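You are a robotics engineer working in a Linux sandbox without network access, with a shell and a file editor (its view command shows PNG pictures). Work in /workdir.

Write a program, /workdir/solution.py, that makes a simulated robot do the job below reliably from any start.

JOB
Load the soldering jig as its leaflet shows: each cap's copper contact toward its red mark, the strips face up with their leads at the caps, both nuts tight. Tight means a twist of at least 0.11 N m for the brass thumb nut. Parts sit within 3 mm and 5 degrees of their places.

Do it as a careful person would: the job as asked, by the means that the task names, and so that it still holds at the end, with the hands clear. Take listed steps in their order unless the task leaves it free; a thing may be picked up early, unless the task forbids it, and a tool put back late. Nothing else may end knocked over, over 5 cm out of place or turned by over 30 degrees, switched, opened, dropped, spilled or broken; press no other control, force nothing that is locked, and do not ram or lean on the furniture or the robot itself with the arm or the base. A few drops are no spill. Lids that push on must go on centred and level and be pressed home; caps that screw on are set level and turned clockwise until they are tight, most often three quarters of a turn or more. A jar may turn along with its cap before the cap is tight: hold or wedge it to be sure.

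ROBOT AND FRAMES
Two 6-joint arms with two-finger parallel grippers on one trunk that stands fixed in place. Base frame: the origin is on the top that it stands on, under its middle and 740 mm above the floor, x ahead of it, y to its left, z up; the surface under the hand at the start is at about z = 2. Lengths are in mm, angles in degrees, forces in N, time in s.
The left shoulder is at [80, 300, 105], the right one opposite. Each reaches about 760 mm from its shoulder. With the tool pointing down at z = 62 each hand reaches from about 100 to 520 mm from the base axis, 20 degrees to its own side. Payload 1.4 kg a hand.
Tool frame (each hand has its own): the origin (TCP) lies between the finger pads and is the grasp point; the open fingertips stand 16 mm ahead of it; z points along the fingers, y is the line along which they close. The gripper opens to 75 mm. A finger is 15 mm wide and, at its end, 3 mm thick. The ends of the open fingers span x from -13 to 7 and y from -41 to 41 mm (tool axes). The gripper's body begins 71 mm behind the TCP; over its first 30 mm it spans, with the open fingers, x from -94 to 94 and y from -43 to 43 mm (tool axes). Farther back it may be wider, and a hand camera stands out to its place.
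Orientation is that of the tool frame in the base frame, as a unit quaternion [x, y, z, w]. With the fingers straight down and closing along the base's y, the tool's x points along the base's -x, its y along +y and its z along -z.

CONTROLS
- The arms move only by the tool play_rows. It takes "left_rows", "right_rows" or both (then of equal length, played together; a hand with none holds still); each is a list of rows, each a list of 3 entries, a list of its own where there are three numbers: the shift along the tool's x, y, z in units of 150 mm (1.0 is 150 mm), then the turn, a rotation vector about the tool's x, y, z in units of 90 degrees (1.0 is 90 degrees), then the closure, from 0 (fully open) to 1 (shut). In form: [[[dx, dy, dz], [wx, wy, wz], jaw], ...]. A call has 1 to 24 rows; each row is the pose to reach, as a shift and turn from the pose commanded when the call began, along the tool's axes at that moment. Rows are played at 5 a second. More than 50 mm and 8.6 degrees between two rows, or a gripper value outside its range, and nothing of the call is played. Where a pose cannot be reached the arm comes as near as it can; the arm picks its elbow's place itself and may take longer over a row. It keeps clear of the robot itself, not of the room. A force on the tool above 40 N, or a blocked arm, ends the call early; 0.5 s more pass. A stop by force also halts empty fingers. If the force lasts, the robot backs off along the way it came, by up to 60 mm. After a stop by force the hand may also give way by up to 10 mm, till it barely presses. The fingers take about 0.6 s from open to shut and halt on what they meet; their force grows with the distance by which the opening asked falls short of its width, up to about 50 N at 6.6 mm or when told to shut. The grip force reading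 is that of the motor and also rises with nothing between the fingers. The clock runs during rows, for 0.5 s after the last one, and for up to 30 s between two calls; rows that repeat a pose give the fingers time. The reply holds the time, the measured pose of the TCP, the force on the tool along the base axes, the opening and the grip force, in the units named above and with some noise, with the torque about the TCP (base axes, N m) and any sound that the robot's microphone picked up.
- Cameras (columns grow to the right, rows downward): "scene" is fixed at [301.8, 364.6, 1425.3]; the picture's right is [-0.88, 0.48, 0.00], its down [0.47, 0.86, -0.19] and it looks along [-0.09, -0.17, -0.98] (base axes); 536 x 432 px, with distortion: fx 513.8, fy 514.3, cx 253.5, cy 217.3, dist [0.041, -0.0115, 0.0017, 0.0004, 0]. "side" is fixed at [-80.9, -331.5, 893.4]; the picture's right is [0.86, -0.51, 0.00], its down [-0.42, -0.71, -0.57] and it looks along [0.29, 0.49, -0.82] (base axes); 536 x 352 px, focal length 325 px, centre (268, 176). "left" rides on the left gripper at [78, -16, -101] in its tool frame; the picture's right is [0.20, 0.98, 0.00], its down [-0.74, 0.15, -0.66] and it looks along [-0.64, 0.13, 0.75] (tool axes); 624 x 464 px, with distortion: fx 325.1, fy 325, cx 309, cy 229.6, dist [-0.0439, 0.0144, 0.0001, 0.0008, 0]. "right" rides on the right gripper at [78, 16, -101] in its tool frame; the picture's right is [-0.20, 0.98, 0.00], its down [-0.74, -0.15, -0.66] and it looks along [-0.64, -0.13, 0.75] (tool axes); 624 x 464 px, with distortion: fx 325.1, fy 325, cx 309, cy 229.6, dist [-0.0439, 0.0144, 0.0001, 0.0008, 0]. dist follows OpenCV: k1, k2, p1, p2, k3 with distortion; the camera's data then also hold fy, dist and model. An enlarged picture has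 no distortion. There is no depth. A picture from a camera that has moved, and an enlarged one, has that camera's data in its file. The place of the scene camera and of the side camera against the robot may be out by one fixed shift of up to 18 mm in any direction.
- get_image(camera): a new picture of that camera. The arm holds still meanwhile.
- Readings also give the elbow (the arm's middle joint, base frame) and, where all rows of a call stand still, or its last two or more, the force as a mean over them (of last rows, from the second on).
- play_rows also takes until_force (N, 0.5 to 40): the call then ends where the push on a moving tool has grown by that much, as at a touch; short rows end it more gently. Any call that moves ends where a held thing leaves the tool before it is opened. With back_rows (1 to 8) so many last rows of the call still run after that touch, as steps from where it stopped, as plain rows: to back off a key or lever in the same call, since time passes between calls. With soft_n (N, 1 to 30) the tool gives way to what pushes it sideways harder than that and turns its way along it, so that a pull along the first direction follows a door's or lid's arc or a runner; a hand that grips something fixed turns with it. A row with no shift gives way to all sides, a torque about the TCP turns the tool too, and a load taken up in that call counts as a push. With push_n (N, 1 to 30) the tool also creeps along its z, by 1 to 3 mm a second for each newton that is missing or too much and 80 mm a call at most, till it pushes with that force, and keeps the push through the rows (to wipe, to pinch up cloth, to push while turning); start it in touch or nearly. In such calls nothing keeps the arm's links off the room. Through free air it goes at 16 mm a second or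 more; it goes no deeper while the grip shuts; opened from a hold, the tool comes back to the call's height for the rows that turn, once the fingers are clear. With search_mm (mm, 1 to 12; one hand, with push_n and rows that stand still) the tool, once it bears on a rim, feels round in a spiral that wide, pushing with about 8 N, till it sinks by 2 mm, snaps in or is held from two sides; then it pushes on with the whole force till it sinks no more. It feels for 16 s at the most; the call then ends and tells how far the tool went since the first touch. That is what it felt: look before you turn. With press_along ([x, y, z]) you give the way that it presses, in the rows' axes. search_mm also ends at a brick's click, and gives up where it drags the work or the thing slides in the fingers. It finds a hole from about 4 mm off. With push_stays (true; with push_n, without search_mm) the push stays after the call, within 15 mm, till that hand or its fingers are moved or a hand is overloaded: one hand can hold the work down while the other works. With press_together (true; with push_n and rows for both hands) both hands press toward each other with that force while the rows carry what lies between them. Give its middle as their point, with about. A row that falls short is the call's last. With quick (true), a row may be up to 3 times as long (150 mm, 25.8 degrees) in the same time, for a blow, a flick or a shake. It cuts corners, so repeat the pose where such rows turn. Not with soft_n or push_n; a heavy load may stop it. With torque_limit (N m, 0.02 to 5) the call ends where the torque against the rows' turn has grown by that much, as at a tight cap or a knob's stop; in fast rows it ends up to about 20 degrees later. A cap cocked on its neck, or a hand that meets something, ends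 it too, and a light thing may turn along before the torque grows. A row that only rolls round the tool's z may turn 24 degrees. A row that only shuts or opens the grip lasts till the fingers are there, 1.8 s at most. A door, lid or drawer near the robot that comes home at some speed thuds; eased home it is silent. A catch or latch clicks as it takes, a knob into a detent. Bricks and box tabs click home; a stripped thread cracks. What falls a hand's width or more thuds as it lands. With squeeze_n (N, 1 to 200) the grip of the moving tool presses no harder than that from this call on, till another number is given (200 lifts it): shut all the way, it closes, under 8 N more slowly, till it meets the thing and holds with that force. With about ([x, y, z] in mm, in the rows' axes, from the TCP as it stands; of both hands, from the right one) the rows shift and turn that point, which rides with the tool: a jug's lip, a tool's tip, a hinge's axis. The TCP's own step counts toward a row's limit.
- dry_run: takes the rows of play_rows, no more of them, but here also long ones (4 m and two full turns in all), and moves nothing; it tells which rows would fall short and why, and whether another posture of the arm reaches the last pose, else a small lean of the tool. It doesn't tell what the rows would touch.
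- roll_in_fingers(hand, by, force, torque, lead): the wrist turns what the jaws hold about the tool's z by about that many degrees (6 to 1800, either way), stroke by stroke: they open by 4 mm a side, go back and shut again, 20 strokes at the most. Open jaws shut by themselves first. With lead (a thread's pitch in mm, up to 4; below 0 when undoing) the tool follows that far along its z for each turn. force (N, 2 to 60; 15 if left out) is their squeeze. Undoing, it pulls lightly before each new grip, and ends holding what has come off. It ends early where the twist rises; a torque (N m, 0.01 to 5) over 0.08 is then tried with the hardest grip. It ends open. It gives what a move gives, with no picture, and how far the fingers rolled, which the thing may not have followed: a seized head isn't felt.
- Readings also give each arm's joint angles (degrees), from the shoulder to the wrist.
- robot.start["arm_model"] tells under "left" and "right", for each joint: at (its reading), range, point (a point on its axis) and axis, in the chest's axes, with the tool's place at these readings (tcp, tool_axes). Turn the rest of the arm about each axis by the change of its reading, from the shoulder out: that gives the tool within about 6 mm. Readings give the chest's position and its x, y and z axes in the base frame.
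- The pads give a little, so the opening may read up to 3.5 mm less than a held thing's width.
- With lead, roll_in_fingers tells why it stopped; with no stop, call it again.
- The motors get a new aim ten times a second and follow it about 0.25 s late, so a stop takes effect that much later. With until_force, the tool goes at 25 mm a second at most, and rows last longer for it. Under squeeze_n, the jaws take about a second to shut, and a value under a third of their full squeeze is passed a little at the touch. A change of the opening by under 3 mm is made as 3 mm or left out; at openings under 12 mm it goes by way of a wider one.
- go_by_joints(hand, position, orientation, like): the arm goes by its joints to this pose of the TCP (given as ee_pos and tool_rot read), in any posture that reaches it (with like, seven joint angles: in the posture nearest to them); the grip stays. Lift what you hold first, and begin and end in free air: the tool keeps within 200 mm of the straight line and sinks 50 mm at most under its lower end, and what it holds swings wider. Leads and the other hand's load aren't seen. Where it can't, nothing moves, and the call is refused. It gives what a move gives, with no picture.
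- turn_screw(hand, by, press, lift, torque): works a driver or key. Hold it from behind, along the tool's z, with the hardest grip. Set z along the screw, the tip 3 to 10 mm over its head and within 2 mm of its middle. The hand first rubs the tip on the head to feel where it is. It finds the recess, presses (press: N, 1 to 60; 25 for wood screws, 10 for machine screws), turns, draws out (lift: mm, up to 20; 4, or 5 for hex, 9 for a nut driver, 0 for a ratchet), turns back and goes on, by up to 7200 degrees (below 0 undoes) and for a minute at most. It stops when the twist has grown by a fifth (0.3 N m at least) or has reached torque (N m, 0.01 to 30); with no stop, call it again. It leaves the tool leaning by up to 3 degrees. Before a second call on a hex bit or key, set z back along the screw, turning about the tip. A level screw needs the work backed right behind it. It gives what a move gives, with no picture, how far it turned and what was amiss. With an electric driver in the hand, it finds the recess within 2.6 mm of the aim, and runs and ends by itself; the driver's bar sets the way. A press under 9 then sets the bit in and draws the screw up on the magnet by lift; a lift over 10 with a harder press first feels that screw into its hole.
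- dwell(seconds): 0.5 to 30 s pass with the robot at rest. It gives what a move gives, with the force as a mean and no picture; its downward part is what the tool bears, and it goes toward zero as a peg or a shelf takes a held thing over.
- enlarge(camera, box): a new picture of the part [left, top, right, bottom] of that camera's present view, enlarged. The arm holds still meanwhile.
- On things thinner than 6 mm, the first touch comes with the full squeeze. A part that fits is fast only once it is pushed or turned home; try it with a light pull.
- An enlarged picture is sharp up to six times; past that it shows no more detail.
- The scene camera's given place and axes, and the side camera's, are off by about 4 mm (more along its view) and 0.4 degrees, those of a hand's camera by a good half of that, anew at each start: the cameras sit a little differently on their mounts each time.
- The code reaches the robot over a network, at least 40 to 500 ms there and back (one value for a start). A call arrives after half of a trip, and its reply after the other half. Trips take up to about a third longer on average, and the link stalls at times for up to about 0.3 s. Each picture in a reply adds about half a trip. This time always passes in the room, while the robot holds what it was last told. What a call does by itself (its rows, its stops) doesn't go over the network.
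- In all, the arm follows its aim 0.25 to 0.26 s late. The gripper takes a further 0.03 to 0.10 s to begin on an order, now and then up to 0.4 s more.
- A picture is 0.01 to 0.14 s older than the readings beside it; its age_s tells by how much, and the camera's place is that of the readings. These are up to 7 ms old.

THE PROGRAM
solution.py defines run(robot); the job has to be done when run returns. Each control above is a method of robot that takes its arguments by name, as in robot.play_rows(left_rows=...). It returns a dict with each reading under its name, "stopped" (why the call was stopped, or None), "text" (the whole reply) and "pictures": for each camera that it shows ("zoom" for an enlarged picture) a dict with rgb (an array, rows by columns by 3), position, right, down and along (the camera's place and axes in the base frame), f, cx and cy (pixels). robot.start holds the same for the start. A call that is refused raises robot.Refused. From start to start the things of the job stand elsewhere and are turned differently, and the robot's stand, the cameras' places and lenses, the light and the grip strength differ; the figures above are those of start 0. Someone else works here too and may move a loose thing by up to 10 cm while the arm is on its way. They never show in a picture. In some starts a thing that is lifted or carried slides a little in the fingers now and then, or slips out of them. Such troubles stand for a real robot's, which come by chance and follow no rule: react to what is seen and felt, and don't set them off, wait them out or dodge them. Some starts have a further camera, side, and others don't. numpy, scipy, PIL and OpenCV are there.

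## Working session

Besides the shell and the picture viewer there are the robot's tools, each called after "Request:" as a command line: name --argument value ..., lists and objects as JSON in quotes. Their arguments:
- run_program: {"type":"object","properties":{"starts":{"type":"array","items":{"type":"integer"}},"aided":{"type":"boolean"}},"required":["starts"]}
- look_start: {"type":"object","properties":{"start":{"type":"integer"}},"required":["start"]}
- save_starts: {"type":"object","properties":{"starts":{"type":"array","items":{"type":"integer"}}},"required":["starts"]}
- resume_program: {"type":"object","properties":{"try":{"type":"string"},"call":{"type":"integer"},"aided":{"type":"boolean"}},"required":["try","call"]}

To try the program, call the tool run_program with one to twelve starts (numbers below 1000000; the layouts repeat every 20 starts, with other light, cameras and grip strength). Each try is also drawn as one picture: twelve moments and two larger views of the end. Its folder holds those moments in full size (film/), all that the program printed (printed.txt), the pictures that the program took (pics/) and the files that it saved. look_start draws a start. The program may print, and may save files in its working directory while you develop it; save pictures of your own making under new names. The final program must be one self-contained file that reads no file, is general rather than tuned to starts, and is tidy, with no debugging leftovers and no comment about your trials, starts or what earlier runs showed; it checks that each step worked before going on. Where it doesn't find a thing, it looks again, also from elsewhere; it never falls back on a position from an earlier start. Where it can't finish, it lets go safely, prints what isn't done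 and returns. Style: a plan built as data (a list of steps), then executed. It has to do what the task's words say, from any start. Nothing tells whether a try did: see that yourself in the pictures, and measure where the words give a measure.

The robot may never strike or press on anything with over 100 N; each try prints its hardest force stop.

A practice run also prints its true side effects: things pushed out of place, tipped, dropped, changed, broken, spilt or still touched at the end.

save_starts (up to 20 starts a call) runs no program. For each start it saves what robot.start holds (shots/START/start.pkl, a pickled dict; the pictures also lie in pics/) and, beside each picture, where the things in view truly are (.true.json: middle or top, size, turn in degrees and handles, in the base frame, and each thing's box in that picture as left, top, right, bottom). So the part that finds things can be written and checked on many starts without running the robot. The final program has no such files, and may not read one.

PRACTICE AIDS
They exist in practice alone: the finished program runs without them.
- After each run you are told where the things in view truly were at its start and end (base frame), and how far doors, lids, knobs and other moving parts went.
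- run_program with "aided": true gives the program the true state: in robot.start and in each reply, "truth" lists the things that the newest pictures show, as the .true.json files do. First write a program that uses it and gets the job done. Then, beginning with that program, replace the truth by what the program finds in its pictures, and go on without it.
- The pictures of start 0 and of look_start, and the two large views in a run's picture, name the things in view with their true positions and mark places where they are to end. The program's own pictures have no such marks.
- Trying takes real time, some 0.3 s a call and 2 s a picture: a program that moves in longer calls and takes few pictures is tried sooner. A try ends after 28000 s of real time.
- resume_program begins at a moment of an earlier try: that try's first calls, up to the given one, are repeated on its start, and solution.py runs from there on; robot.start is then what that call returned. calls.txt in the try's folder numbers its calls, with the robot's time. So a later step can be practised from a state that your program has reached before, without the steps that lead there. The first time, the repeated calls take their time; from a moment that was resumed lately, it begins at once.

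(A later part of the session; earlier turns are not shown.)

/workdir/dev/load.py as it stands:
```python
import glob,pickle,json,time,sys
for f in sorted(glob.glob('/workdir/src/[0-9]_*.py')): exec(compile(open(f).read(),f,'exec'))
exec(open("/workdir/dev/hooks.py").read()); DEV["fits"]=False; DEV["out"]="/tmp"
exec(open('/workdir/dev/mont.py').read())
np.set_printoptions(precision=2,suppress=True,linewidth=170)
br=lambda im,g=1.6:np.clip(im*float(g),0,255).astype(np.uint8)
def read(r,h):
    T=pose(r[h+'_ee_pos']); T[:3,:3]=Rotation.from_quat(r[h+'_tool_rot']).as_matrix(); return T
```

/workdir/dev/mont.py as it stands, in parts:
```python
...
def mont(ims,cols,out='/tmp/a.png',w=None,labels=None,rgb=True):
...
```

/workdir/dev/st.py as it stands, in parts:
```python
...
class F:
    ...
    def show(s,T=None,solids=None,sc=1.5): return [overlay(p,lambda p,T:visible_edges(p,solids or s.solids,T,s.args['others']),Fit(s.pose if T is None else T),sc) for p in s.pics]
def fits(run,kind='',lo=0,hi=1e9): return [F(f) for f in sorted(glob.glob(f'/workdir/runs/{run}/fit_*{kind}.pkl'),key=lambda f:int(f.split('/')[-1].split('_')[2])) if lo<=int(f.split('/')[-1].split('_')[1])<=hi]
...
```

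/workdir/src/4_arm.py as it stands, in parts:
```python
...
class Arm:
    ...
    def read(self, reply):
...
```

```bash
cd /workdir && grep -l "held \[14.72" runs/043*/notes.txt; grep -l "held \[-10.97" runs/043*/notes.txt; grep -h -B8 -A22 "held \[14.72" runs/043*/notes.txt | grep -v -E "settle|route|learnt" | cut -c1-170;  grep -h -B8 -A12 "held \[-10.97" runs/043*/notes.txt | grep -v -E "settle|route|learnt" | cut -c1-170; awk '{n=substr($1,2)+0} n>=735&&n<=960' runs/043_start68/notes.txt | grep -v -E "settle|route|learnt|inspected|down |jig seen" | cut -c1-170 | head -70
```

```text
runs/043_start64/notes.txt
runs/043_start64/notes.txt
[515  973]     looked pressure bar [-1.01  2.43 -0.08] [0.02 0.03 0.16] 1.0 235
[518  976]     at grasp [-0.46  0.38  0.8 ] [ 0.01 -0.07 -0.1 ] [-0.18 -0.1   1.01]
[519  977]     gripped 13.6 49.8 [-0.29 -0.31  1.21] [ 0.01 -0.08 -0.1 ]
[523  984]     jig seen [-0.46 -0.56  0.59] [-0.    0.08 -0.12] 0.9 844
[524  985]     holes [ -2.5  -14.59   0.  ] 8 0.4
[524  985]     held [14.72  0.31 -0.08] [-0.08 -0.19  0.21] 0.83 114
[526  989]       down 1.5 -0.73 [0.11 0.46 0.29]
[527  990]       down 3.0 0.27 [ 1.55 -1.69  5.59]
[527  990]     blocked [-0.12  1.17 31.87] [ 1.55 -1.69  5.59] 
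[529  996]       down 1.5 0.23 [0.28 0.5  3.07]
[530  997]       down 3.0 0.33 [ 0.53 -0.06  3.33]
[531  998]       down 4.5 0.46 [0.27 0.25 3.05]
[532  999]       down 6.0 0.8 [-0.28  0.96  3.51]
[533 1000]     jig seen [-0.22 -0.39  0.48] [0.02 0.03 0.08] 0.93 863
[534 1001]     holes [-3.6  -0.37  0.01] 9 0.45
[534 1001]     held [-0.    0.06  0.05] [ 0.02 -2.06  0.14] 0.77 107
[534 1001]     engaged [-1.65  2.63 25.19] [ 2.61 -0.33 -0.12] [-0.28  0.96  3.51] 
[537 1005]     jig seen [ 1.22  0.33 -0.65] [-0.12 -0.06  0.13] 0.92 917
[538 1005]     holes [-7.89 10.84  0.01] 10 0.5
[538 1005]     held [-10.97  -0.09  -0.09] [-0.02 -0.86  0.1 ] 0.81 107
[540 1009]       down 1.5 -0.05 [ 0.43 -0.02  1.9 ]
[541 1010]       down 3.0 -0.04 [0.13 0.32 2.78]
[542 1011]       down 4.5 1.26 [-1.03  1.    4.57]
[543 1012]       down 6.0 2.43 [ 1.38 -3.85 13.04]
[543 1012]     blocked [-0.39  0.28 31.53] [ 1.38 -3.85 13.04] 
[545 1017]       down 1.5 1.74 [-1.8   1.01  6.51]
[531  998]       down 4.5 0.46 [0.27 0.25 3.05]
[532  999]       down 6.0 0.8 [-0.28  0.96  3.51]
[533 1000]     jig seen [-0.22 -0.39  0.48] [0.02 0.03 0.08] 0.93 863
[534 1001]     holes [-3.6  -0.37  0.01] 9 0.45
[534 1001]     held [-0.    0.06  0.05] [ 0.02 -2.06  0.14] 0.77 107
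[534 1001]     engaged [-1.65  2.63 25.19] [ 2.61 -0.33 -0.12] [-0.28  0.96  3.51] 
[537 1005]     jig seen [ 1.22  0.33 -0.65] [-0.12 -0.06  0.13] 0.92 917
[538 1005]     holes [-7.89 10.84  0.01] 10 0.5
[538 1005]     held [-10.97  -0.09  -0.09] [-0.02 -0.86  0.1 ] 0.81 107
[540 1009]       down 1.5 -0.05 [ 0.43 -0.02  1.9 ]
[541 1010]       down 3.0 -0.04 [0.13 0.32 2.78]
[542 1011]       down 4.5 1.26 [-1.03  1.    4.57]
[543 1012]       down 6.0 2.43 [ 1.38 -3.85 13.04]
[543 1012]     blocked [-0.39  0.28 31.53] [ 1.38 -3.85 13.04] 
[545 1017]       down 1.5 1.74 [-1.8   1.01  6.51]
[548 1021]     jig seen [-0.77  0.33 -0.03] [ 0.05 -0.01  0.02] 0.91 844
[549 1021]     holes [-5.88 -0.63  0.  ] 5 0.25
[549 1021]     held [-0.28  0.03  0.31] [ 0.07 -0.35 -0.01] 0.85 113
[551 1025]       down 1.5 -0.53 [-0.51 -0.01 -0.01]
[738 1434]   spotted nut 0.96 43 [ 202.98 -262.16    2.08] -0.33 0.0 
[738 1434]       collar 0.03 0.02
[739 1435]   spotted nut 1.0 39 [ 385.65 -358.67    2.05] -0.33 0.0 
[739 1435]       collar 0.07 0.03
[739 1437] move nut None right 7.12 [ 202.98 -262.16    2.08] 0.0 to [  20. -195.    2.] 25.4 [0. 0.]
[745 1446]     looked nut [0.48 0.34 0.78] [-0.01 -0.05 -5.54] 0.94 45
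[748 1449]     looked nut [ 1.44 -0.49 -0.41] [-0.02  0.04 -0.02] 0.91 100
[751 1453]     at grasp [ 0.22 -0.08  0.42] [-0.06  0.11  0.13] [-0.99 -0.43  0.98]
[752 1454]     gripped 25.1 22.9 [0.02 0.26 0.52] [-0.05  0.11  0.13]
[753 1456]    STOPPED right stopped in row 5 (right hand): the held thing left the tool; the commanded pose is now the measured one []
[753 1456] TROUBLE nut the right arm stopped: stopped in row 5 (right hand): the held thing left the tool; the commanded pose is now the measured one
[760 1465] == checkpoint 760 nut
[775 1476]   spotted nut 0.96 43 [ 203.55 -262.18    2.  ] -0.33 0.0 
[775 1476]       collar 0.03 0.02
[776 1476]   spotted nut 1.0 39 [ 385.68 -358.67    2.05] -0.34 0.0 
[776 1476]       collar 0.07 0.02
[776 1480] move nut None right 9.2 [ 203.55 -262.18    2.  ] 0.0 to [ 100. -195.    2.] 25.4 [0. 0.]
[782 1490]     looked nut [-2.72  0.93 -0.  ] [ 0.    0.02 -6.  ] 0.94 45
[785 1493]     looked nut [-0.17  0.47 -0.51] [-0.01  0.03  0.15] 0.81 90
[788 1496]     at grasp [-0.13  0.47 -0.87] [ 0.1  -0.17  0.14] [-0.36  0.05  1.61]
[789 1498]     gripped 25.1 23.2 [-0.79  0.35  1.06] [-0.11 -0.06 -0.12]
[800 1517] == checkpoint 800 nut
[800 1518] move nut 0 left 0.4 [ 100. -195.    2.] 0.0 to [ 54.  135.   46.2] 25.4 [0. 0.]
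[808 1530]     looked nut [1.54 0.07 0.77] [-0.02 -0.02 -8.38] 1.0 48
[811 1533]     looked nut [1.69 1.17 0.4 ] [-0.05  0.01  0.11] 0.9 108
[815 1538]     at grasp [ 0.5  -0.13  0.59] [-0.19 -0.05  0.06] [-0.11  0.36  1.13]
[816 1540]     gripped 24.9 22.5 [ 0.31 -0.52  1.08] [-0.18  0.07  0.05]
[821 1549]     held [1.28 0.13 0.96] [ 0.14  1.32 -0.01] 0.86 59
[831 1563]     held [-0.35  0.18  0.34] [ 0.1  -0.14  0.02] 0.99 70
[831 1563]     engaged [0.36 0.02 3.43] [ 0.32  0.13 -0.22] [-0.35 -0.09  0.98] 
[837 1572]     landed [ 0.33  1.2  -0.57] [ 2.96  0.21 11.62] 
[839 1574] == checkpoint 839 nut
[839 1576] move nut None right 12.21 [ 385.68 -358.67    2.05] 0.0 to [ 100. -195.    2.] 25.4 [ 0.   -0.16]
[847 1593]     looked nut [-3.35  1.33  0.5 ] [-0.01 -0.01 -3.5 ] 0.96 46
[850 1596]     looked nut [ 0.02 -0.2   0.73] [-0.01 -0.02 -0.5 ] 0.79 87
[855 1603]     at grasp [-0.38  2.1  -0.49] [-0.33  0.05  0.11] [6.12 1.49 1.82]
[856 1605]     gripped 25.1 21.8 [ 1.09 -2.26 -1.9 ] [0.54 0.23 0.08]
[858 1612]    STOPPED right stopped in row 5 (right hand): the held thing left the tool; the commanded pose is now the measured one []
[858 1612] TROUBLE nut the right arm stopped: stopped in row 5 (right hand): the held thing left the tool; the commanded pose is now the measured one
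[863 1621] == checkpoint 863 nut
[879 1635]   spotted nut 1.0 39 [ 391.23 -357.8     2.07] -0.33 0.0 
[879 1635]       collar 0.07 0.02
[879 1637] move nut None right 14.82 [ 391.23 -357.8     2.07] 0.0 to [ 180. -195.    2.] 25.4 [0.   0.16]
[885 1647]     looked nut [1.58 1.69 0.7 ] [ 0.01 -0.09 -6.15] 0.96 45
[888 1649]     looked nut [3.61 0.43 0.59] [ 0.02 -0.03  3.96] 0.73 74
[892 1655]     at grasp [ 1.12  1.17 -1.05] [-0.22  0.25  0.02] [5.46 0.51 0.62]
[893 1657]     gripped 25.5 23.5 [ 1.19  1.58 -1.18] [-0.22  0.25  0.02]
[905 1678] == checkpoint 905 nut
[905 1678] move nut 1 right 0.4 [ 180. -195.    2.] 0.0 to [  54.  -135.    46.2] 25.4 [0. 0.]
[908 1681]     looked nut [-4.53 -0.44  0.51] [ 0.   -0.02 -5.95] 0.92 44
[911 1684]     looked nut [ 0.18 -0.32 -0.56] [0.02 0.09 0.29] 0.89 99
[915 1690]     at grasp [-0.56 -0.16  0.61] [-0.04  0.03  0.13] [0.03 0.34 1.5 ]
[916 1692]     gripped 24.6 21.7 [-0.13 -0.72  1.21] [-0.04  0.03  0.13]
[921 1703]     held [-2.37 -0.08  0.48] [-0.05  2.16 -0.  ] 0.94 61
[932 1726]     held [0.06 0.08 0.17] [ 0.01 -1.29 -0.02] 0.84 58
[932 1726]     engaged [ 0.37 -0.09  4.27] [-0.21 -1.19  0.01] [-0.09 -0.38  0.99] 
[936 1734]     landed [ 0.54  0.   -0.57] [2.58 1.91 4.93] 
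[938 1737] == checkpoint 938 nut
[956 1756] == checkpoint 956 put the nuts on the studs
```

```bash
cd /workdir && grep -H "holes" runs/04[13]*/notes.txt runs/032*/notes.txt | cut -c6-110 | sed 's/notes.txt//' ; cat > /tmp/w/t9.py <<'E'
exec(open('dev/st.py').read())
ims=[]
for f in fits('043_start64','BAR_HOLES'): ims+=f.show(sc=1.5)
mont(ims[:4],2,w=800)
E
OPENBLAS_NUM_THREADS=1 python3 /tmp/w/t9.py
```

```text
041_start41/:[768 1221]     holes [-6.45 15.08  0.01] 8 0.4
041_start41/:[779 1235]     holes [-0.29  6.33 -0.  ] 2 0.1
041_start41/:[785 1244]     holes [ 0.54 11.89  0.  ] 1 0.05
041_start41/:[798 1261]     holes [ -0.09 -14.83   0.03] 20 1.0
041_start41/:[802 1266]     holes [ 0.27 -0.63  0.01] 15 0.75
041_start41/:[812 1278]     holes [0.07 0.05 0.01] 19 0.95
043_start60/:[527 1139]     holes [ 1.24 -1.54 -0.  ] 17 0.85
043_start60/:[540 1161]     holes [ 0.62 -0.47  0.01] 17 0.85
043_start61/:[547 1127]     holes [ 0.56 -1.09 -0.  ] 20 1.0
043_start61/:[560 1149]     holes [ 0.49 -0.56  0.01] 18 0.9
043_start62/:[640 1305]     holes [-0.87 -1.58  0.01] 20 1.0
043_start62/:[654 1329]     holes [ 2.2   2.28 -0.02] 20 1.0
043_start63/:[534 1062]     holes [-0. -0.  0.] 0 0.0
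043_start63/:[546 1081]     holes [-0.07  1.33  0.  ] 2 0.1
043_start64/:[524  985]     holes [ -2.5  -14.59   0.  ] 8 0.4
043_start64/:[534 1001]     holes [-3.6  -0.37  0.01] 9 0.45
043_start64/:[538 1005]     holes [-7.89 10.84  0.01] 10 0.5
043_start64/:[549 1021]     holes [-5.88 -0.63  0.  ] 5 0.25
043_start64/:[559 1036]     holes [-7.84  4.68  0.01] 7 0.35
043_start64/:[571 1053]     holes [-6.41  4.92  0.01] 10 0.5
043_start65/:[544 1103]     holes [ 0.  0. -0.] 0 0.0
043_start65/:[558 1126]     holes [ 2.33 10.44 -0.01] 1 0.05
043_start66/:[812 1556]     holes [-0.82 -1.11  0.01] 20 1.0
043_start66/:[825 1581]     holes [-0.29  0.11  0.02] 20 1.0
043_start66/:[839 1605]     holes [-0.03  0.29  0.02] 20 1.0
043_start67/:[575 1207]     holes [-0.03 10.   -0.  ] 1 0.05
043_start67/:[589 1234]     holes [-9.21  9.38  0.01] 5 0.25
043_start68/:[672 1356]     holes [-0.1  -0.47  0.03] 20 1.0
043_start68/:[683 1371]     holes [10.39 -4.81 -0.04] 2 0.1
043_start68/:[687 1377]     holes [ 0.12  0.08 -0.  ] 20 1.0
043_start68/:[698 1394]     holes [0.22 0.02 0.  ] 20 1.0
043_start69/:[551 1034]     holes [ 0.42 -0.12  0.  ] 13 0.65
043_start69/:[561 1048]     holes [ 0. -0. -0.] 0 0.0
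043_start70/:[612 1122]     holes [-0.04  1.07 -0.01] 20 1.0
043_start70/:[626 1142]     holes [-0.12 -0.37  0.02] 20 1.0
043_start71/:[602 1188]     holes [-5.19 14.59  0.01] 4 0.2
043_start71/:[613 1203]     holes [-0.58  0.46  0.  ] 11 0.55
032_start23/:[549 1219]     holes [-0.01 -0.25  0.  ] 1 0.05
032_start23/:[562 1244]     holes [-0.15 -0.13 -0.  ] 9 0.45
032_start24/:[531 1161]     holes [-8.13 -0.44  0.01] 9 0.45
032_start24/:[544 1184]     holes [-8.85  0.13 -0.  ] 9 0.45
032_start26/:[567 1373]     holes [-0.43 -0.21  0.  ] 17 0.85
032_start26/:[581 1416]     holes [-0.13 -0.07  0.02] 19 0.95
032_start29/:[566 1366]     holes [0. 0. 0.] 0 0.0
032_start29/:[579 1390]     holes [-0.2  -0.42 -0.  ] 10 0.5
032_start31/:[536 1276]     holes [ 7.86 12.94 -0.01] 9 0.45
032_start31/:[551 1307]     holes [ 5.14  2.76 -0.01] 0 0.0
032_start31/:[565 1338]     holes [ 5.77  1.8  -0.  ] 4 0.2
032_start31/:[578 1383]     holes [0.47 9.86 0.  ] 1 0.05
032_start31/:[586 1408]     holes [ 8.35  4.63 -0.01] 4 0.2
032_start31/:[597 1435]     holes [ 6.79 11.31 -0.01] 2 0.1
032_start31/:[601 1443]     holes [ 1.22  9.67 -0.  ] 1 0.05
032_start31/:[611 1469]     holes [ 8.18 12.27 -0.01] 7 0.35
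032_start31/:[657 1554]     holes [ 8.03 12.15 -0.02] 3 0.15
032_start31/:[671 1583]     holes [ 7.94 14.73 -0.01] 4 0.2
032_start32/:[640 1321]     holes [-0.8   1.73  0.03] 20 1.0
032_start32/:[650 1335]     holes [-0.4  -0.18  0.02] 20 1.0
032_start33/:[606 1372]     holes [ 6.83  1.29 -0.03] 3 0.15
032_start33/:[620 1412]     holes [ 0.35 -0.44 -0.  ] 10 0.5
032_start34/:[589 1351]     holes [-0.32 -1.28  0.01] 18 0.9
032_start34/:[602 1387]     holes [-0.58 -1.45  0.  ] 12 0.6
032_start35/:[516 1181]     holes [ 1.02 -0.21  0.01] 20 1.0
032_start35/:[526 1200]     holes [ 0.71  0.31 -0.02] 18 0.9
032_start36/:[667 1446]     holes [ 3.2  17.13  0.01] 7 0.35
032_start36/:[681 1482]     holes [-0.18  3.78 -0.  ] 2 0.1
032_start36/:[685 1489]     holes [-0.7  16.15 -0.  ] 7 0.35
032_start36/:[696 1517]     holes [3.43 3.71 0.01] 2 0.1
032_start38/:[538 1279]     holes [-0.55  0.89 -0.  ] 20 1.0
032_start38/:[551 1304]     holes [-0.49  0.07 -0.01] 20 1.0
032_start39/:[605 1428]     holes [0.7  0.38 0.  ] 10 0.5
032_start39/:[617 1459]     holes [-0.5  -0.49 -0.  ] 10 0.5
```

View /tmp/a.png

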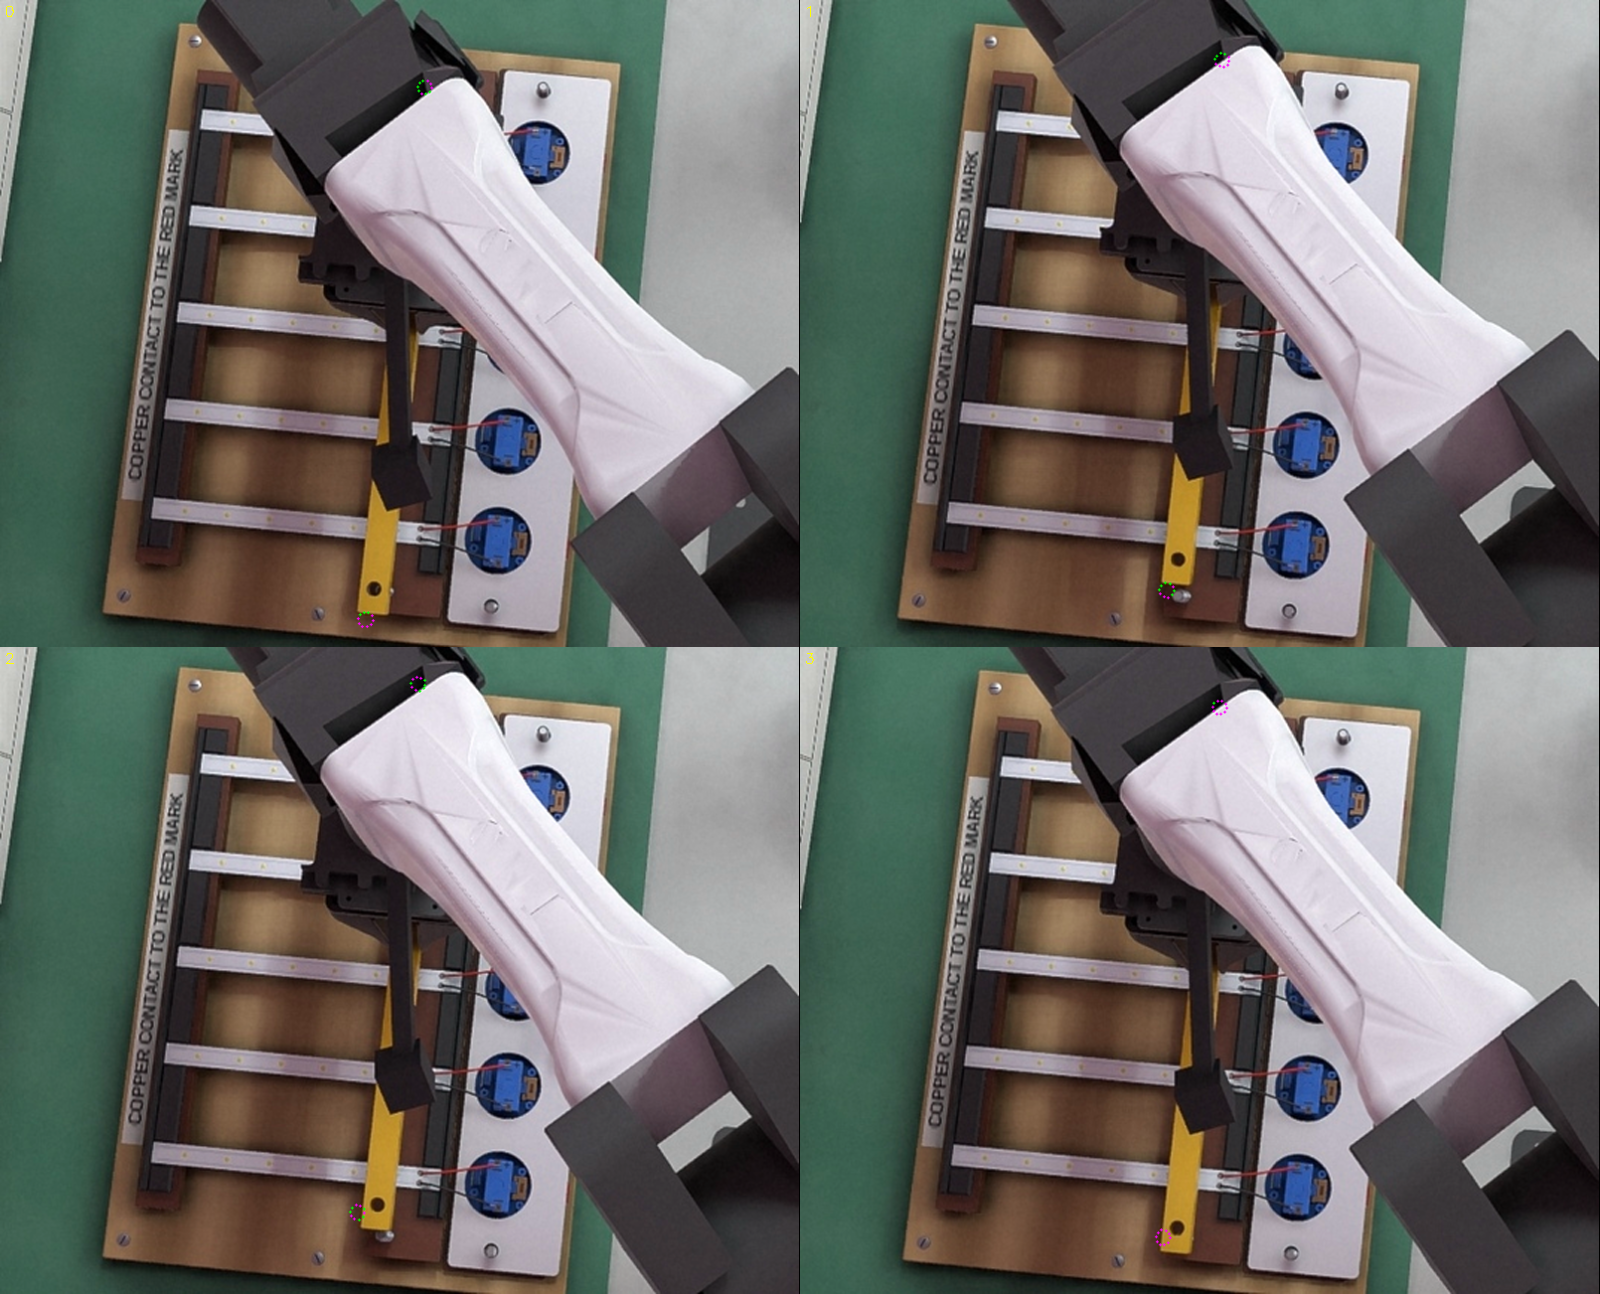

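```bash
cd /workdir && wc -l src/*.py && grep -n "BAR_HOLES" src/*.py && sed -n '/def look_held/,/^def /p' src/7_skills.py
```

```text
    85 src/1_geom.py
   131 src/2_shapes.py
   352 src/3_vision.py
   318 src/4_arm.py
   446 src/5_parts.py
   276 src/6_plan.py
   414 src/7_skills.py
   170 src/8_run.py
  2192 total
src/2_shapes.py:100:BAR_HOLES = [replace(BAR[0], sharp=False), *BAR[1:]]
src/7_skills.py:229:            holes = locate([above], BAR_HOLES, part.pose, (3, 8, .3, .1, .1, .5), others, 14)
    def look_held(self, move):
        """Measure the hand against the jig, and the part in the hand."""
        arm, part, others = move.arm, move.part, self.bench.bodies(move.part)
        move.check_grip()
        picture = arm.look()
        part.pose = arm.hand @ move.hold
        self.sight_jig(arm, picture)
        hand = arm.hand
        part.pose = hand @ move.hold
        pictures = self.views(arm, picture, part)
        if part.kind is BARS:
            above = self.bench.scene(apply(part.pose, BARS.corners(15)))
            holes = locate([above], BAR_HOLES, part.pose, (3, 8, .3, .1, .1, .5), others, 14)
            note("    holes", (inv(part.pose) @ holes.pose)[:3, 3], holes.matched, holes.share)  #DBG
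            if holes.matched >= 8:
                part.pose = part.pose @ flat(y=(inv(part.pose) @ holes.pose)[1, 3])
            above.cover(arm_cloud(arm, arm.joints, round(arm.width)))
            pictures.append(above)
        fit = measure(pictures, part, HELD_SPREAD, others, 0 if part.kind is BARS else 4, pivot=hand)
        note("    held", (inv(hand) @ fit.pose @ inv(move.hold))[:3, 3], turn_of(inv(hand) @ fit.pose @ inv(move.hold)), fit.share, fit.matched)  #DBG
        if not fit.good(.35):
            raise Trouble(f"the {part.kind.name} is not in the fingers as it was taken")
        part.pose, move.hold = fit.pose, inv(hand) @ fit.pose

    def line_up(self, move, place):
        """Bring the held part to a pose in free air, by sight."""
        move.arm.line(move.hand_at(raised(place, 1.5)))
        self.look_held(move)
        move.arm.settle(move.hand_at(place), 1.2, move.part.kind.reach / 2)

    def feel_rim(self, move, place):
        """Touch the part down at a known height, which settles how far it is from the camera."""
        arm, kind = move.arm, move.part.kind
        self.line_up(move, raised(place, 3))
        hand = arm.touch_down(13)
        if hand is None:
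            raise Trouble("the jig was not felt where it was seen")
        seen, eye = hand @ move.hold, (hand @ arm.mount)[:3, 3]
        nearest = np.clip(apply(inv(seen), eye)[0], *span(np.ptp(footprint(kind.solids)) / 2))
        ray = apply(seen, (nearest, 0, 0)) - eye
        felt = pose(ray * (place - seen)[2, 3] / ray[2]) @ seen
        note("    rim", (seen - place)[:3, 3], turn_of(inv(place) @ seen), arm.force)  #DBG
        move.hold = inv(hand) @ (levelled(felt) if kind is STRIPS else felt)

    def enter_recess(self, move, goal):
        """Set the part in tipped, slide its low edge to the wall and lay it level."""
        arm, kind = move.arm, move.part.kind
        _, lead, angle = best_tip(arm, kind, move.goal, move.grip, self.bench.room(move.part))
        along, tilt = np.cross(UP, lead), functools.partial(tipped, kind, goal, lead)
        self.feel_rim(move, pose(kind.entry * UP - 3.5 * lead) @ goal)
        arm.settle(move.hand_at(tilt(angle, 1.8, 4)), 1.2, kind.reach / 2)
        steps = [(tilt(angle, 1.8, above), 0 * UP) for above in (2.7, 1.3, 0)]
        if kind is STRIPS:
            # Toward the caps first: the other way, a lead could drop behind a cap and drag it round.
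            steps += [(tilt(angle, 1.8), -push * goal[:3, 0] - 2 * UP) for push in 3.5 * SWAY]
        steps += [(tilt(angle), push * lead - 1.5 * UP) for push in (0, 1, 2, 3, 3)]
        steps += [(tilt(angle * t), 3 * lead - 2 * UP) for t in np.linspace(1, 0, 7)]
        steps += [(goal, push * way - 2.5 * UP) for way in (along, lead) for push in 2 * SWAY]
        arm.press([(move.hand_at(T), force) for T, force in steps + [(goal, -4 * UP)]], rest=3)
        off = inv(goal) @ arm.unloaded_hand @ move.hold
        note("    entered", lead, angle, off[:3, 3], turn_of(off), arm.force, dev_truth(kind, goal))  #DBG
        return off[2, 3] < .1

    def enter_pins(self, move, goal):
        """Lower the part over its pins or studs, swaying it if it lands on top of them."""
        arm, kind = move.arm, move.part.kind
        self.line_up(move, raised(goal, kind.entry + 3))
        hand = arm.touch_down(10, 1.5)
        if hand is not None:
            note("    blocked", (inv(goal) @ hand @ move.hold)[:3, 3], arm.force, dev_truth(kind, goal))  #DBG
            arm.press([(hand, push * way - 2.5 * UP) for way in np.eye(3)[:2] for push in 2 * SWAY])
            if arm.touch_down(5, 1.5) is not None:
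                return False
        self.look_held(move)
        off = inv(goal) @ move.part.pose
        note("    engaged", off[:3, 3], turn_of(off), arm.force, dev_truth(kind, goal))  #DBG
        if off[2, 3] > kind.entry - 3.5 or tilt_of(off) > 1.3 + 40 / kind.reach:
            return False
        arm.line(raised(arm.hand, min(0, 3 - off[2, 3])), step=3)
        hand = arm.touch_down(9)
        note("    landed", None if hand is None else (inv(goal) @ hand @ move.hold)[:3, 3], arm.force, dev_truth(kind, goal))  #DBG
        height = -np.inf if hand is None else (hand @ move.hold - goal)[2, 3]
        if kind is NUTS and height < -5:
            move.part.kind = UPTURNED_NUTS
            raise Trouble("the nut finds no thread, so it is upside down")
        return height < 3

    def seat(self, move):
        arm, kind = move.arm, move.part.kind
        self.travel(arm, move.hand_at(raised(move.goal, kind.entry + 14)), move)
        enter = self.enter_recess if kind.tip else self.enter_pins
        for nudge in NUDGES:
            if enter(move, flat(*nudge) @ move.goal):
                move.part.seat = move.seat
                return self.let_go(move, move.goal)
            arm.lift((move.goal - arm.hand @ move.hold)[2, 3] + kind.entry + 6, 3)
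        raise Trouble(f"the {kind.name} did not go into its place")

    def hand_over(self, move):
        """Hold an upturned part out sideways for the other hand, which takes it from the far side."""
        giver, part = move.arm, move.part
        _, meeting, onward = best_handover(self.bench, self.arms, giver, part.kind, move.grip)
        receiver, catch = onward.arm, onward.grip
        self.travel(giver, move.hand_at(meeting), move)
        giver.settle(move.hand_at(meeting), 2)
        move.check_grip()
        part.pose, grasp = meeting, onward.origin @ catch.hand
        receiver.set_opening(catch.opening)
        self.go(receiver, grasp @ flat(z=-60))
        receiver.settle(grasp @ flat(z=-25), 2)
        receiver.line(grasp, step=4)
        dev_look(self, "before catch", part.kind, meeting)  #DBG
        receiver.set_opening(0, part.kind.squeeze)
        note("    caught", receiver.width, (inv(grasp) @ receiver.hand)[:3, 3], receiver.force, giver.force)  #DBG
        leaver, grip = (giver, move.grip) if catch.holds(receiver) else (receiver, catch)
        leaver.set_opening(grip.opening)
        leaver.line(leaver.hand @ flat(z=-60))
        if leaver is receiver:
            raise Trouble(f"the {receiver.side} hand missed the {part.kind.name}")
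        part.kind, part.pose = part.kind.becomes, onward.origin
        move.arm, move.grip, move.hold = receiver, catch, inv(catch.hand)
        move.origin = move.goal = onward.goal

    def set_down(self, move, place):
        self.travel(move.arm, move.hand_at(raised(place, 16)), move)
        move.check_grip()
        move.arm.settle(move.hand_at(raised(place, 7)), 2)
        move.arm.touch_down(14, 1.5, 2 if tilt_of(place) > 45 else 5)     # a push would roll it back
        self.let_go(move, place)

    def let_go(self, move, place):
        move.part.pose, move.hold = place, None
        move.arm.set_opening(move.grip.opening)
        move.arm.lift(move.part.kind.height - move.grip.hand[2, 3] + 12)

    def back_out(self, move):
        """After a mishap: put back what is still held, and take the hand away."""
        if move.hold is not None and move.arm.width > 2:
            try:
                move.arm.lift(15 + move.part.kind.entry)
                self.set_down(move, move.origin)
            except Trouble:
                if move.hold is not None and move.arm.width > 2:
                    move.arm.touch_down(90, 3)
        if move.hold is not None:
            self.bench.parts.remove(move.part)
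        self.withdraw()

    # ---- turning

    def reach_into_jig(self, arm, hand, opening):
        """Put open fingers around a part that is in its seat."""
        arm.set_opening(opening)
        self.travel(arm, raised(hand, 22))
        self.sight_jig(arm, arm.look())
        arm.settle(raised(hand, 12), 1.5)
        arm.line(hand, step=4)

    def turn_back(self, cap, yaw):
        """Turn a cap in its pocket from this yaw to its proper one."""
        seen = cap.pose @ flat(yaw=yaw)
        arm, grip = best_turn(self.bench, self.arms, cap, seen)
        self.reach_into_jig(arm, seen @ grip.hand, grip.opening)
        arm.set_opening(0, 12)
        if not grip.holds(arm):
            raise Trouble("the fingers missed the cap")
        arm.line(cap.pose @ grip.hand)
        arm.set_opening(grip.opening)
        arm.lift(22)

    def stroke(self, arm, nut, yaws, squeeze, twist):
        """Turn the nut through the yaws and go back open.

        Gives the angle at which the nut withstood the twist, or infinity if it never did.
        """
        def route(yaws):
            return [arm.calibration.joints(screw_pose(nut, yaw)) for yaw in yaws]

        arm.set_opening(0, squeeze)
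        if not NUTS.grips[0].holds(arm):
            raise Trouble("the fingers missed the nut")
        start, withstood = yaw_of(arm.hand), False
        before = arm.torque[2]  #DBG
        try:
            arm.follow(route(yaws[1:]), rest=1, torque_limit=twist)
        except Stopped:
            withstood = "torque" in (arm.reply["stopped"] or "")
            if not withstood:
                raise
        turned = (start - yaw_of(arm.hand) + 90) % 360 - 90
        note("    stroke", twist, turned, withstood, (arm.hand - screw_pose(nut, 0))[:3, 3], arm.width, arm.force, before, arm.torque[2], nut.pose[2, 3], dev_truth(NUTS, nut.pose))  #DBG
        nut.pose[2, 3] = max(BAR_TOP, nut.pose[2, 3] - THREAD_LEAD * turned / 360)
        arm.set_opening(SCREW_OPENING)
        arm.restore_aim()
        arm.follow(route(np.linspace(yaws[0] - turned, yaws[0], int(abs(turned) / 7) + 2)))
        return turned if withstood else np.inf
```

```bash
cd /workdir && cat dev/st.py && cat build.py
```

```text
exec(open('dev/load.py').read())
def state(run,n=None):
    d=f'/workdir/runs/{run}'
    class R: pass
    r=R(); r.start=pickle.load(open(d+'/log.pkl','rb'))[0][2]
    f=sorted(glob.glob(d+'/state_*.pkl'))[-1] if n is None else d+'/state_%03d.pkl'%n
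    return load_state(open(f,'rb').read(),r)
def logof(run): return pickle.load(open(f'/workdir/runs/{run}'+'/log.pkl','rb'))
class F:
    """A saved fit."""
    def __init__(s,f):
        ps,s.args,s.pose,s.share=pickle.load(open(f,'rb')); s.f=f; s.name=f[:-4].split('/')[-1].split('_',3)[-1]; ex=s.args.pop('extra',[]); s.solids=globals()[s.name]+[Solid(**d) for d in ex] if ex else globals()[s.name]; s.pics=[]; s.n=int(f.split('/')[-1].split('_')[1])
        s.args['others']=[(globals()[n],T) for n,T in s.args['others']]
        for d in ps:
            p=Picture.__new__(Picture); p.__dict__.update(d); p.rgb=cv2.imdecode(d['rgb'],1); p.hidden=cv2.imdecode(d['hidden'],0)
            p.log=np.log(cv2.GaussianBlur(p.rgb.astype(np.float32),(0,0),.6)+12); s.pics.append(p)
    def refit(s,solids=None,pics=None,**k): return locate(pics or s.pics,solids or s.solids,**dict(s.args,**k))
    def show(s,T=None,solids=None,sc=1.5): return [overlay(p,lambda p,T:visible_edges(p,solids or s.solids,T,s.args['others']),Fit(s.pose if T is None else T),sc) for p in s.pics]
def fits(run,kind='',lo=0,hi=1e9): return [F(f) for f in sorted(glob.glob(f'/workdir/runs/{run}/fit_*{kind}.pkl'),key=lambda f:int(f.split('/')[-1].split('_')[2])) if lo<=int(f.split('/')[-1].split('_')[1])<=hi]
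def unpack(d):
    p=Picture.__new__(Picture); p.__dict__.update(d); p.rgb=cv2.imdecode(d['rgb'],1); p.hidden=cv2.imdecode(d['hidden'],0)
    p.log=np.log(cv2.GaussianBlur(p.rgb.astype(np.float32),(0,0),.6)+12); return p
def saved_pic(f):
    d=json.load(open(f[:-3]+'json')); d['rgb']=cv2.imread(f)[...,::-1].copy(); return Picture(d)
"""build.py [experiment.py] [state_NNN.pkl] -> dev build;  build.py final -> tidy build"""
import glob,sys,re,base64,zlib
src=''.join(open(f).read() for f in sorted(glob.glob('/workdir/src/[0-9]_*.py')))
if sys.argv[1:]==['final']:
    src=''.join(l for l in src.splitlines(True) if not l.rstrip().endswith('#DBG')).rstrip()+'\n'
else:
    src+='\n'+open('/workdir/dev/hooks.py').read()+'\n'+''.join(open(f).read() for f in sys.argv[1:] if f.endswith('.py'))
    for f in sys.argv[1:]:
        if f.endswith('.pkl'):
            src+='\nSTATE.append((%d, %r))\n'%(int(re.findall(r'\d+',f)[-1]),base64.b64encode(zlib.compress(open(f,'rb').read())))
compile(src,'solution.py','exec'); open('/workdir/solution.py','w').write(src); print(len(src.splitlines()),'lines')
```

```bash
cd /workdir && cat src/1_geom.py src/2_shapes.py
```

```text
"""Load the soldering jig: caps, keeper plate, strips, pressure bar and nuts.

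The scene camera gives the layout. Each arm calibrates itself on the jig with its own
camera, and every part is measured again before it is taken, while it is held and after
it is let go. Lengths are in mm, angles in degrees, poses are 4 x 4 matrices.
"""
import contextlib
import functools
import itertools
import math
from dataclasses import dataclass, replace

import cv2
import numpy as np
from numpy.linalg import inv, norm
from scipy.optimize import least_squares
from scipy.spatial.transform import Rotation


class Trouble(Exception):
    """A step did not go as planned."""


class NoWay(Trouble):
    """A move was not begun, since nothing leads there safely."""


class Stopped(Trouble):
    """The robot ended a move early."""


# ---------------------------------------------------------------------------- geometry

UP = np.array([0., 0, 1])


def pose(shift=(0, 0, 0), turn=(0, 0, 0)):
    T = np.eye(4)
    T[:3, :3] = cv2.Rodrigues(np.radians(np.asarray(turn, float)))[0]
    T[:3, 3] = shift
    return T


def flat(x=0, y=0, z=0, yaw=0):
    return pose((x, y, z), (0, 0, yaw))


def raised(T, height):
    return flat(z=height) @ T


def turn_of(T):
    return np.degrees(Rotation.from_matrix(T[:3, :3]).as_rotvec())


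def yaw_of(T):
    return math.degrees(math.atan2(T[1, 0], T[0, 0]))


def tilt_of(T):
    return math.degrees(math.acos(min(1, T[2, 2])))


def levelled(T):
    return flat(*T[:3, 3], yaw_of(T))


def apply(T, points):
    return np.asarray(points, float) @ T[:3, :3].T + T[:3, 3]


def unit(v):
    return v / (norm(v, axis=-1, keepdims=True) + 1e-9)


def grid(xs, ys, zs):
    return np.array(list(itertools.product(xs, ys, zs)), float)


def hand_pose(tip, yaw=0, pitch=0, lean=0):
    """Fingers down, camera toward -x before the yaw; a positive pitch lowers the camera."""
    return (flat(*tip, yaw) @ pose(turn=(0, -pitch, 0)) @ pose(turn=(lean, 0, 0))
            @ np.diag([-1., 1, -1, 1]))


# ------------------------------------------------------------------------------ shapes

COLOURS = dict(
    mat=(58, 85, 65), table=(135, 120, 115), wood=(144, 102, 61), rail=(80, 45, 34),
    red=(155, 35, 29), black=(39, 35, 34), steel=(160, 135, 132), blue=(36, 68, 135),
    copper=(115, 62, 48), navy=(22, 44, 92), white=(195, 180, 178), led=(190, 170, 80),
    yellow=(180, 125, 32), brass=(170, 105, 42), knurl=(55, 62, 18), hole=(35, 28, 12),
    paper=(190, 180, 170), dim_brass=(95, 58, 20))
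LOG_COLOURS = {name: np.log(np.array(rgb) + 12.) for name, rgb in COLOURS.items()}
# Things lie on the mat or on the table, and brass mirrors either the light or the gripper.
LOOKS = (dict(LOG_COLOURS, ground=LOG_COLOURS["mat"]),
         dict(LOG_COLOURS, ground=LOG_COLOURS["table"], brass=LOG_COLOURS["dim_brass"]))


@dataclass
class Solid:
    """An upright box (half sizes) or cylinder (radius), perhaps with round holes."""
    colour: str
    centre: tuple
    half: tuple
    radius: float
    z: tuple
    holes: tuple = ()
    sharp: bool = True      # whether its outline is good for measuring

    def shifted(self, shift):
        return replace(self, centre=self.centre + shift[:2], z=self.z + shift[2])

    def upturned(self, height):
        """The solid after half a turn about y that keeps a model of this height in its place."""
        return replace(self, centre=np.multiply(self.centre, (-1, 1)), z=height - np.flip(self.z),
                       holes=[(-x, y, radius) for x, y, radius in self.holes])

    def padded(self, margin):
        return replace(self, radius=self.radius + margin, z=np.add(self.z, span(margin)))


def box(colour, x, y, z, **more):
    return Solid(colour, (sum(x) / 2, sum(y) / 2), (abs(x[1] - x[0]) / 2, abs(y[1] - y[0]) / 2),
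                 0, z, **more)


def disc(colour, x, y, radius, z, **more):
    return Solid(colour, (x, y), (0, 0), radius, z, **more)


def span(half, middle=0):
    return middle - half, middle + half


def footprint(solids):
    """Length and width of a model's main body."""
    return 2 * (np.array(solids[0].half) + solids[0].radius)


# The jig's origin is on the table under its middle pocket; the red marks are toward -x.
LANE_PITCH = 52
LANES = [LANE_PITCH * i for i in (2, 1, 0, -1, -2)]
MAT_TOP, BOARD_TOP, RACK_TOP, RAIL_TOP, PIN_TOP, STUD_TOP = 2, 14, 24, 25, 33, 57.7
BAR_TOP, THREAD_TOP, THREAD_LEAD = 40.6, 46.2, 1.
PIN_Y, STUD_X, STUD_Y = 138, 54, 135
TEETH = np.reshape([124.1, *(y + s * 5.5 for y in LANES for s in (1, -1)), -124.1], (-1, 2))
JIG = [
    box("wood", (-39.8, 201.5), span(159.8), (MAT_TOP, BOARD_TOP)),
    box("rail", (-29.2, 25), span(150), (BOARD_TOP, 16.4), holes=[(0, y, 21.35) for y in LANES]),
    box("rail", (25, 63.8), span(146), (BOARD_TOP, RAIL_TOP)),
    box("rail", (164.2, 185.8), span(132), (BOARD_TOP, RAIL_TOP)),
    box("black", (28.4, 29.6), span(124.1), (RAIL_TOP, 27.7)),
    box("black", (180.4, 183.9), span(124.1), (RAIL_TOP, 27.7)),
    box("paper", (189, 199), span(100), (BOARD_TOP, 14.1), sharp=False),
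    *(box("black", x, y, (RAIL_TOP, 27)) for x in ((29.6, 40), (168, 180.4)) for y in TEETH),
    *(box("red", (-37.1, -31.1), span(5, y), (BOARD_TOP, 14.1)) for y in LANES),
    *(disc("steel", 0, s * PIN_Y, 2.5, (16.4, PIN_TOP), sharp=False) for s in (1, -1)),
    *(disc("steel", STUD_X, s * STUD_Y, 3, (RAIL_TOP, STUD_TOP), sharp=False) for s in (1, -1))]

# Each part has its origin in its underside and, in its seat, the axes of the jig.
CAP = [
    disc("blue", 0, 0, 20.9, (0, 1.7)),
    disc("blue", 0, 0, 19.9, (1.7, 3.5)),
    box("navy", span(6.3), span(13), (1.7, 12.25), sharp=False),
    box("blue", span(6.3), span(13), (12.25, 12.3)),
    disc("navy", 0, 0, 17.8, (3.5, 3.55), sharp=False),
    box("copper", (-14.5, -9.6), span(6.1), (3.9, 4.2)),
    box("steel", (13.8, 14.5), (-8.2, .7), (4, 4.3)),
    *(box("copper", (s * .1, s * 3), (-s * 9.35, -s * 13.3), (12.3, 12.35)) for s in (1, -1))]
PLATE = [
    box("steel", (-36, 22), span(148), (0, 1.5),
        holes=[(0, y, 17.35) for y in LANES] + [(0, s * PIN_Y, 3.55) for s in (1, -1)]),
    box("black", (-34.2, -24.2), span(29.6), (1.5, 21.5))]
UPTURNED_CAP = [s.upturned(12.3) for s in CAP[:3]]
UPTURNED_PLATE = [s.upturned(21.5) for s in PLATE]
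STRIP = [
    box("white", span(75), span(5.32), (1.55, 1.6)),
    *(disc("led", x, 0, 1.3, (2.2, 2.3)) for x in (-30, -8, 14, 36, 58)),
    box("red", (-100, -76), (-8, -5), (3, 4), sharp=False),
    box("black", (-100, -76), (5, 8), (3, 4), sharp=False)]
BAR = [
    box("yellow", span(7), span(147), (0, 14)),
    *(disc("hole", 0, s * STUD_Y, 3.6, (14, 14.05)) for s in (1, -1))]
BAR_HOLES = [replace(BAR[0], sharp=False), *BAR[1:]]
NUT = [
    disc("knurl", 0, 0, 12.7, (0, 12.9), sharp=False),
    disc("brass", 0, 0, 12.6, (12.9, 13)),
    disc("hole", 0, 0, 3.2, (13, 13.05))]
HELD_NUT = [disc("hole", 0, 0, 12.8, (4, 12.6))]      # its top mirrors the gripper
UPTURNED_NUT = [*(s.shifted(-4 * UP) for s in NUT[:2]), NUT[2]]
# On its rim a nut has its collar toward x. The wheel is its true shape, the boxes a rough one.
NUT_ON_RIM = [box("knurl", span(4.5), span(12.7), (0, 22)), box("brass", span(4.5), span(11), (22, 26))]
WHEEL = [disc("brass", 0, 0, 12.6, span(4.4)),
         *(disc("knurl", 0, 0, 12.7, span(.05, z)) for z in span(4.45))]
WHEEL_ON_RIM = pose(12.7 * UP, (0, 90, 0))
RACK = [
    box("wood", (-64, 57), span(80), (MAT_TOP, 8)),
    *(box("wood", span(4, x), span(76), (8, RACK_TOP)) for x in (-51, 45))]

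# The leaflet stands like a tent; its origin is the middle of its front foot.
LEAFLET_WIDTH, LEAFLET_DEPTH, LEAFLET_HEIGHT, LEAFLET_RIDGE = 420, 193, 265, 135
LEAFLET, LEAFLET_CORE = (
    [box("paper", (LEAFLET_RIDGE * i / 12 - margin, LEAFLET_DEPTH + margin),
         span(LEAFLET_WIDTH / 2 + margin + 2), (0, LEAFLET_HEIGHT * (i + 1) / 12 + margin - 3))
     for i in range(12)] for margin in (8, -15))
# Keep-out zones: the robot's own post and feet, and all that stands beyond the jig's mat.
ROBOT = [disc("black", 0, 0, 50, (0, 900)), *(disc("black", 60, s * 300, 55, (0, 170)) for s in (1, -1))]
NEIGHBOURS = [
    box("black", (195, 500), (483, 900), (0, 102)),
    box("black", (-15, 500), (-500, -900), (0, 40)),
    box("black", (10, 500), (-680, -900), (0, 170)),
    box("black", (240, 500), (-490, -900), (0, 275)),
    box("black", (470, 600), span(900), (0, 900))]
```

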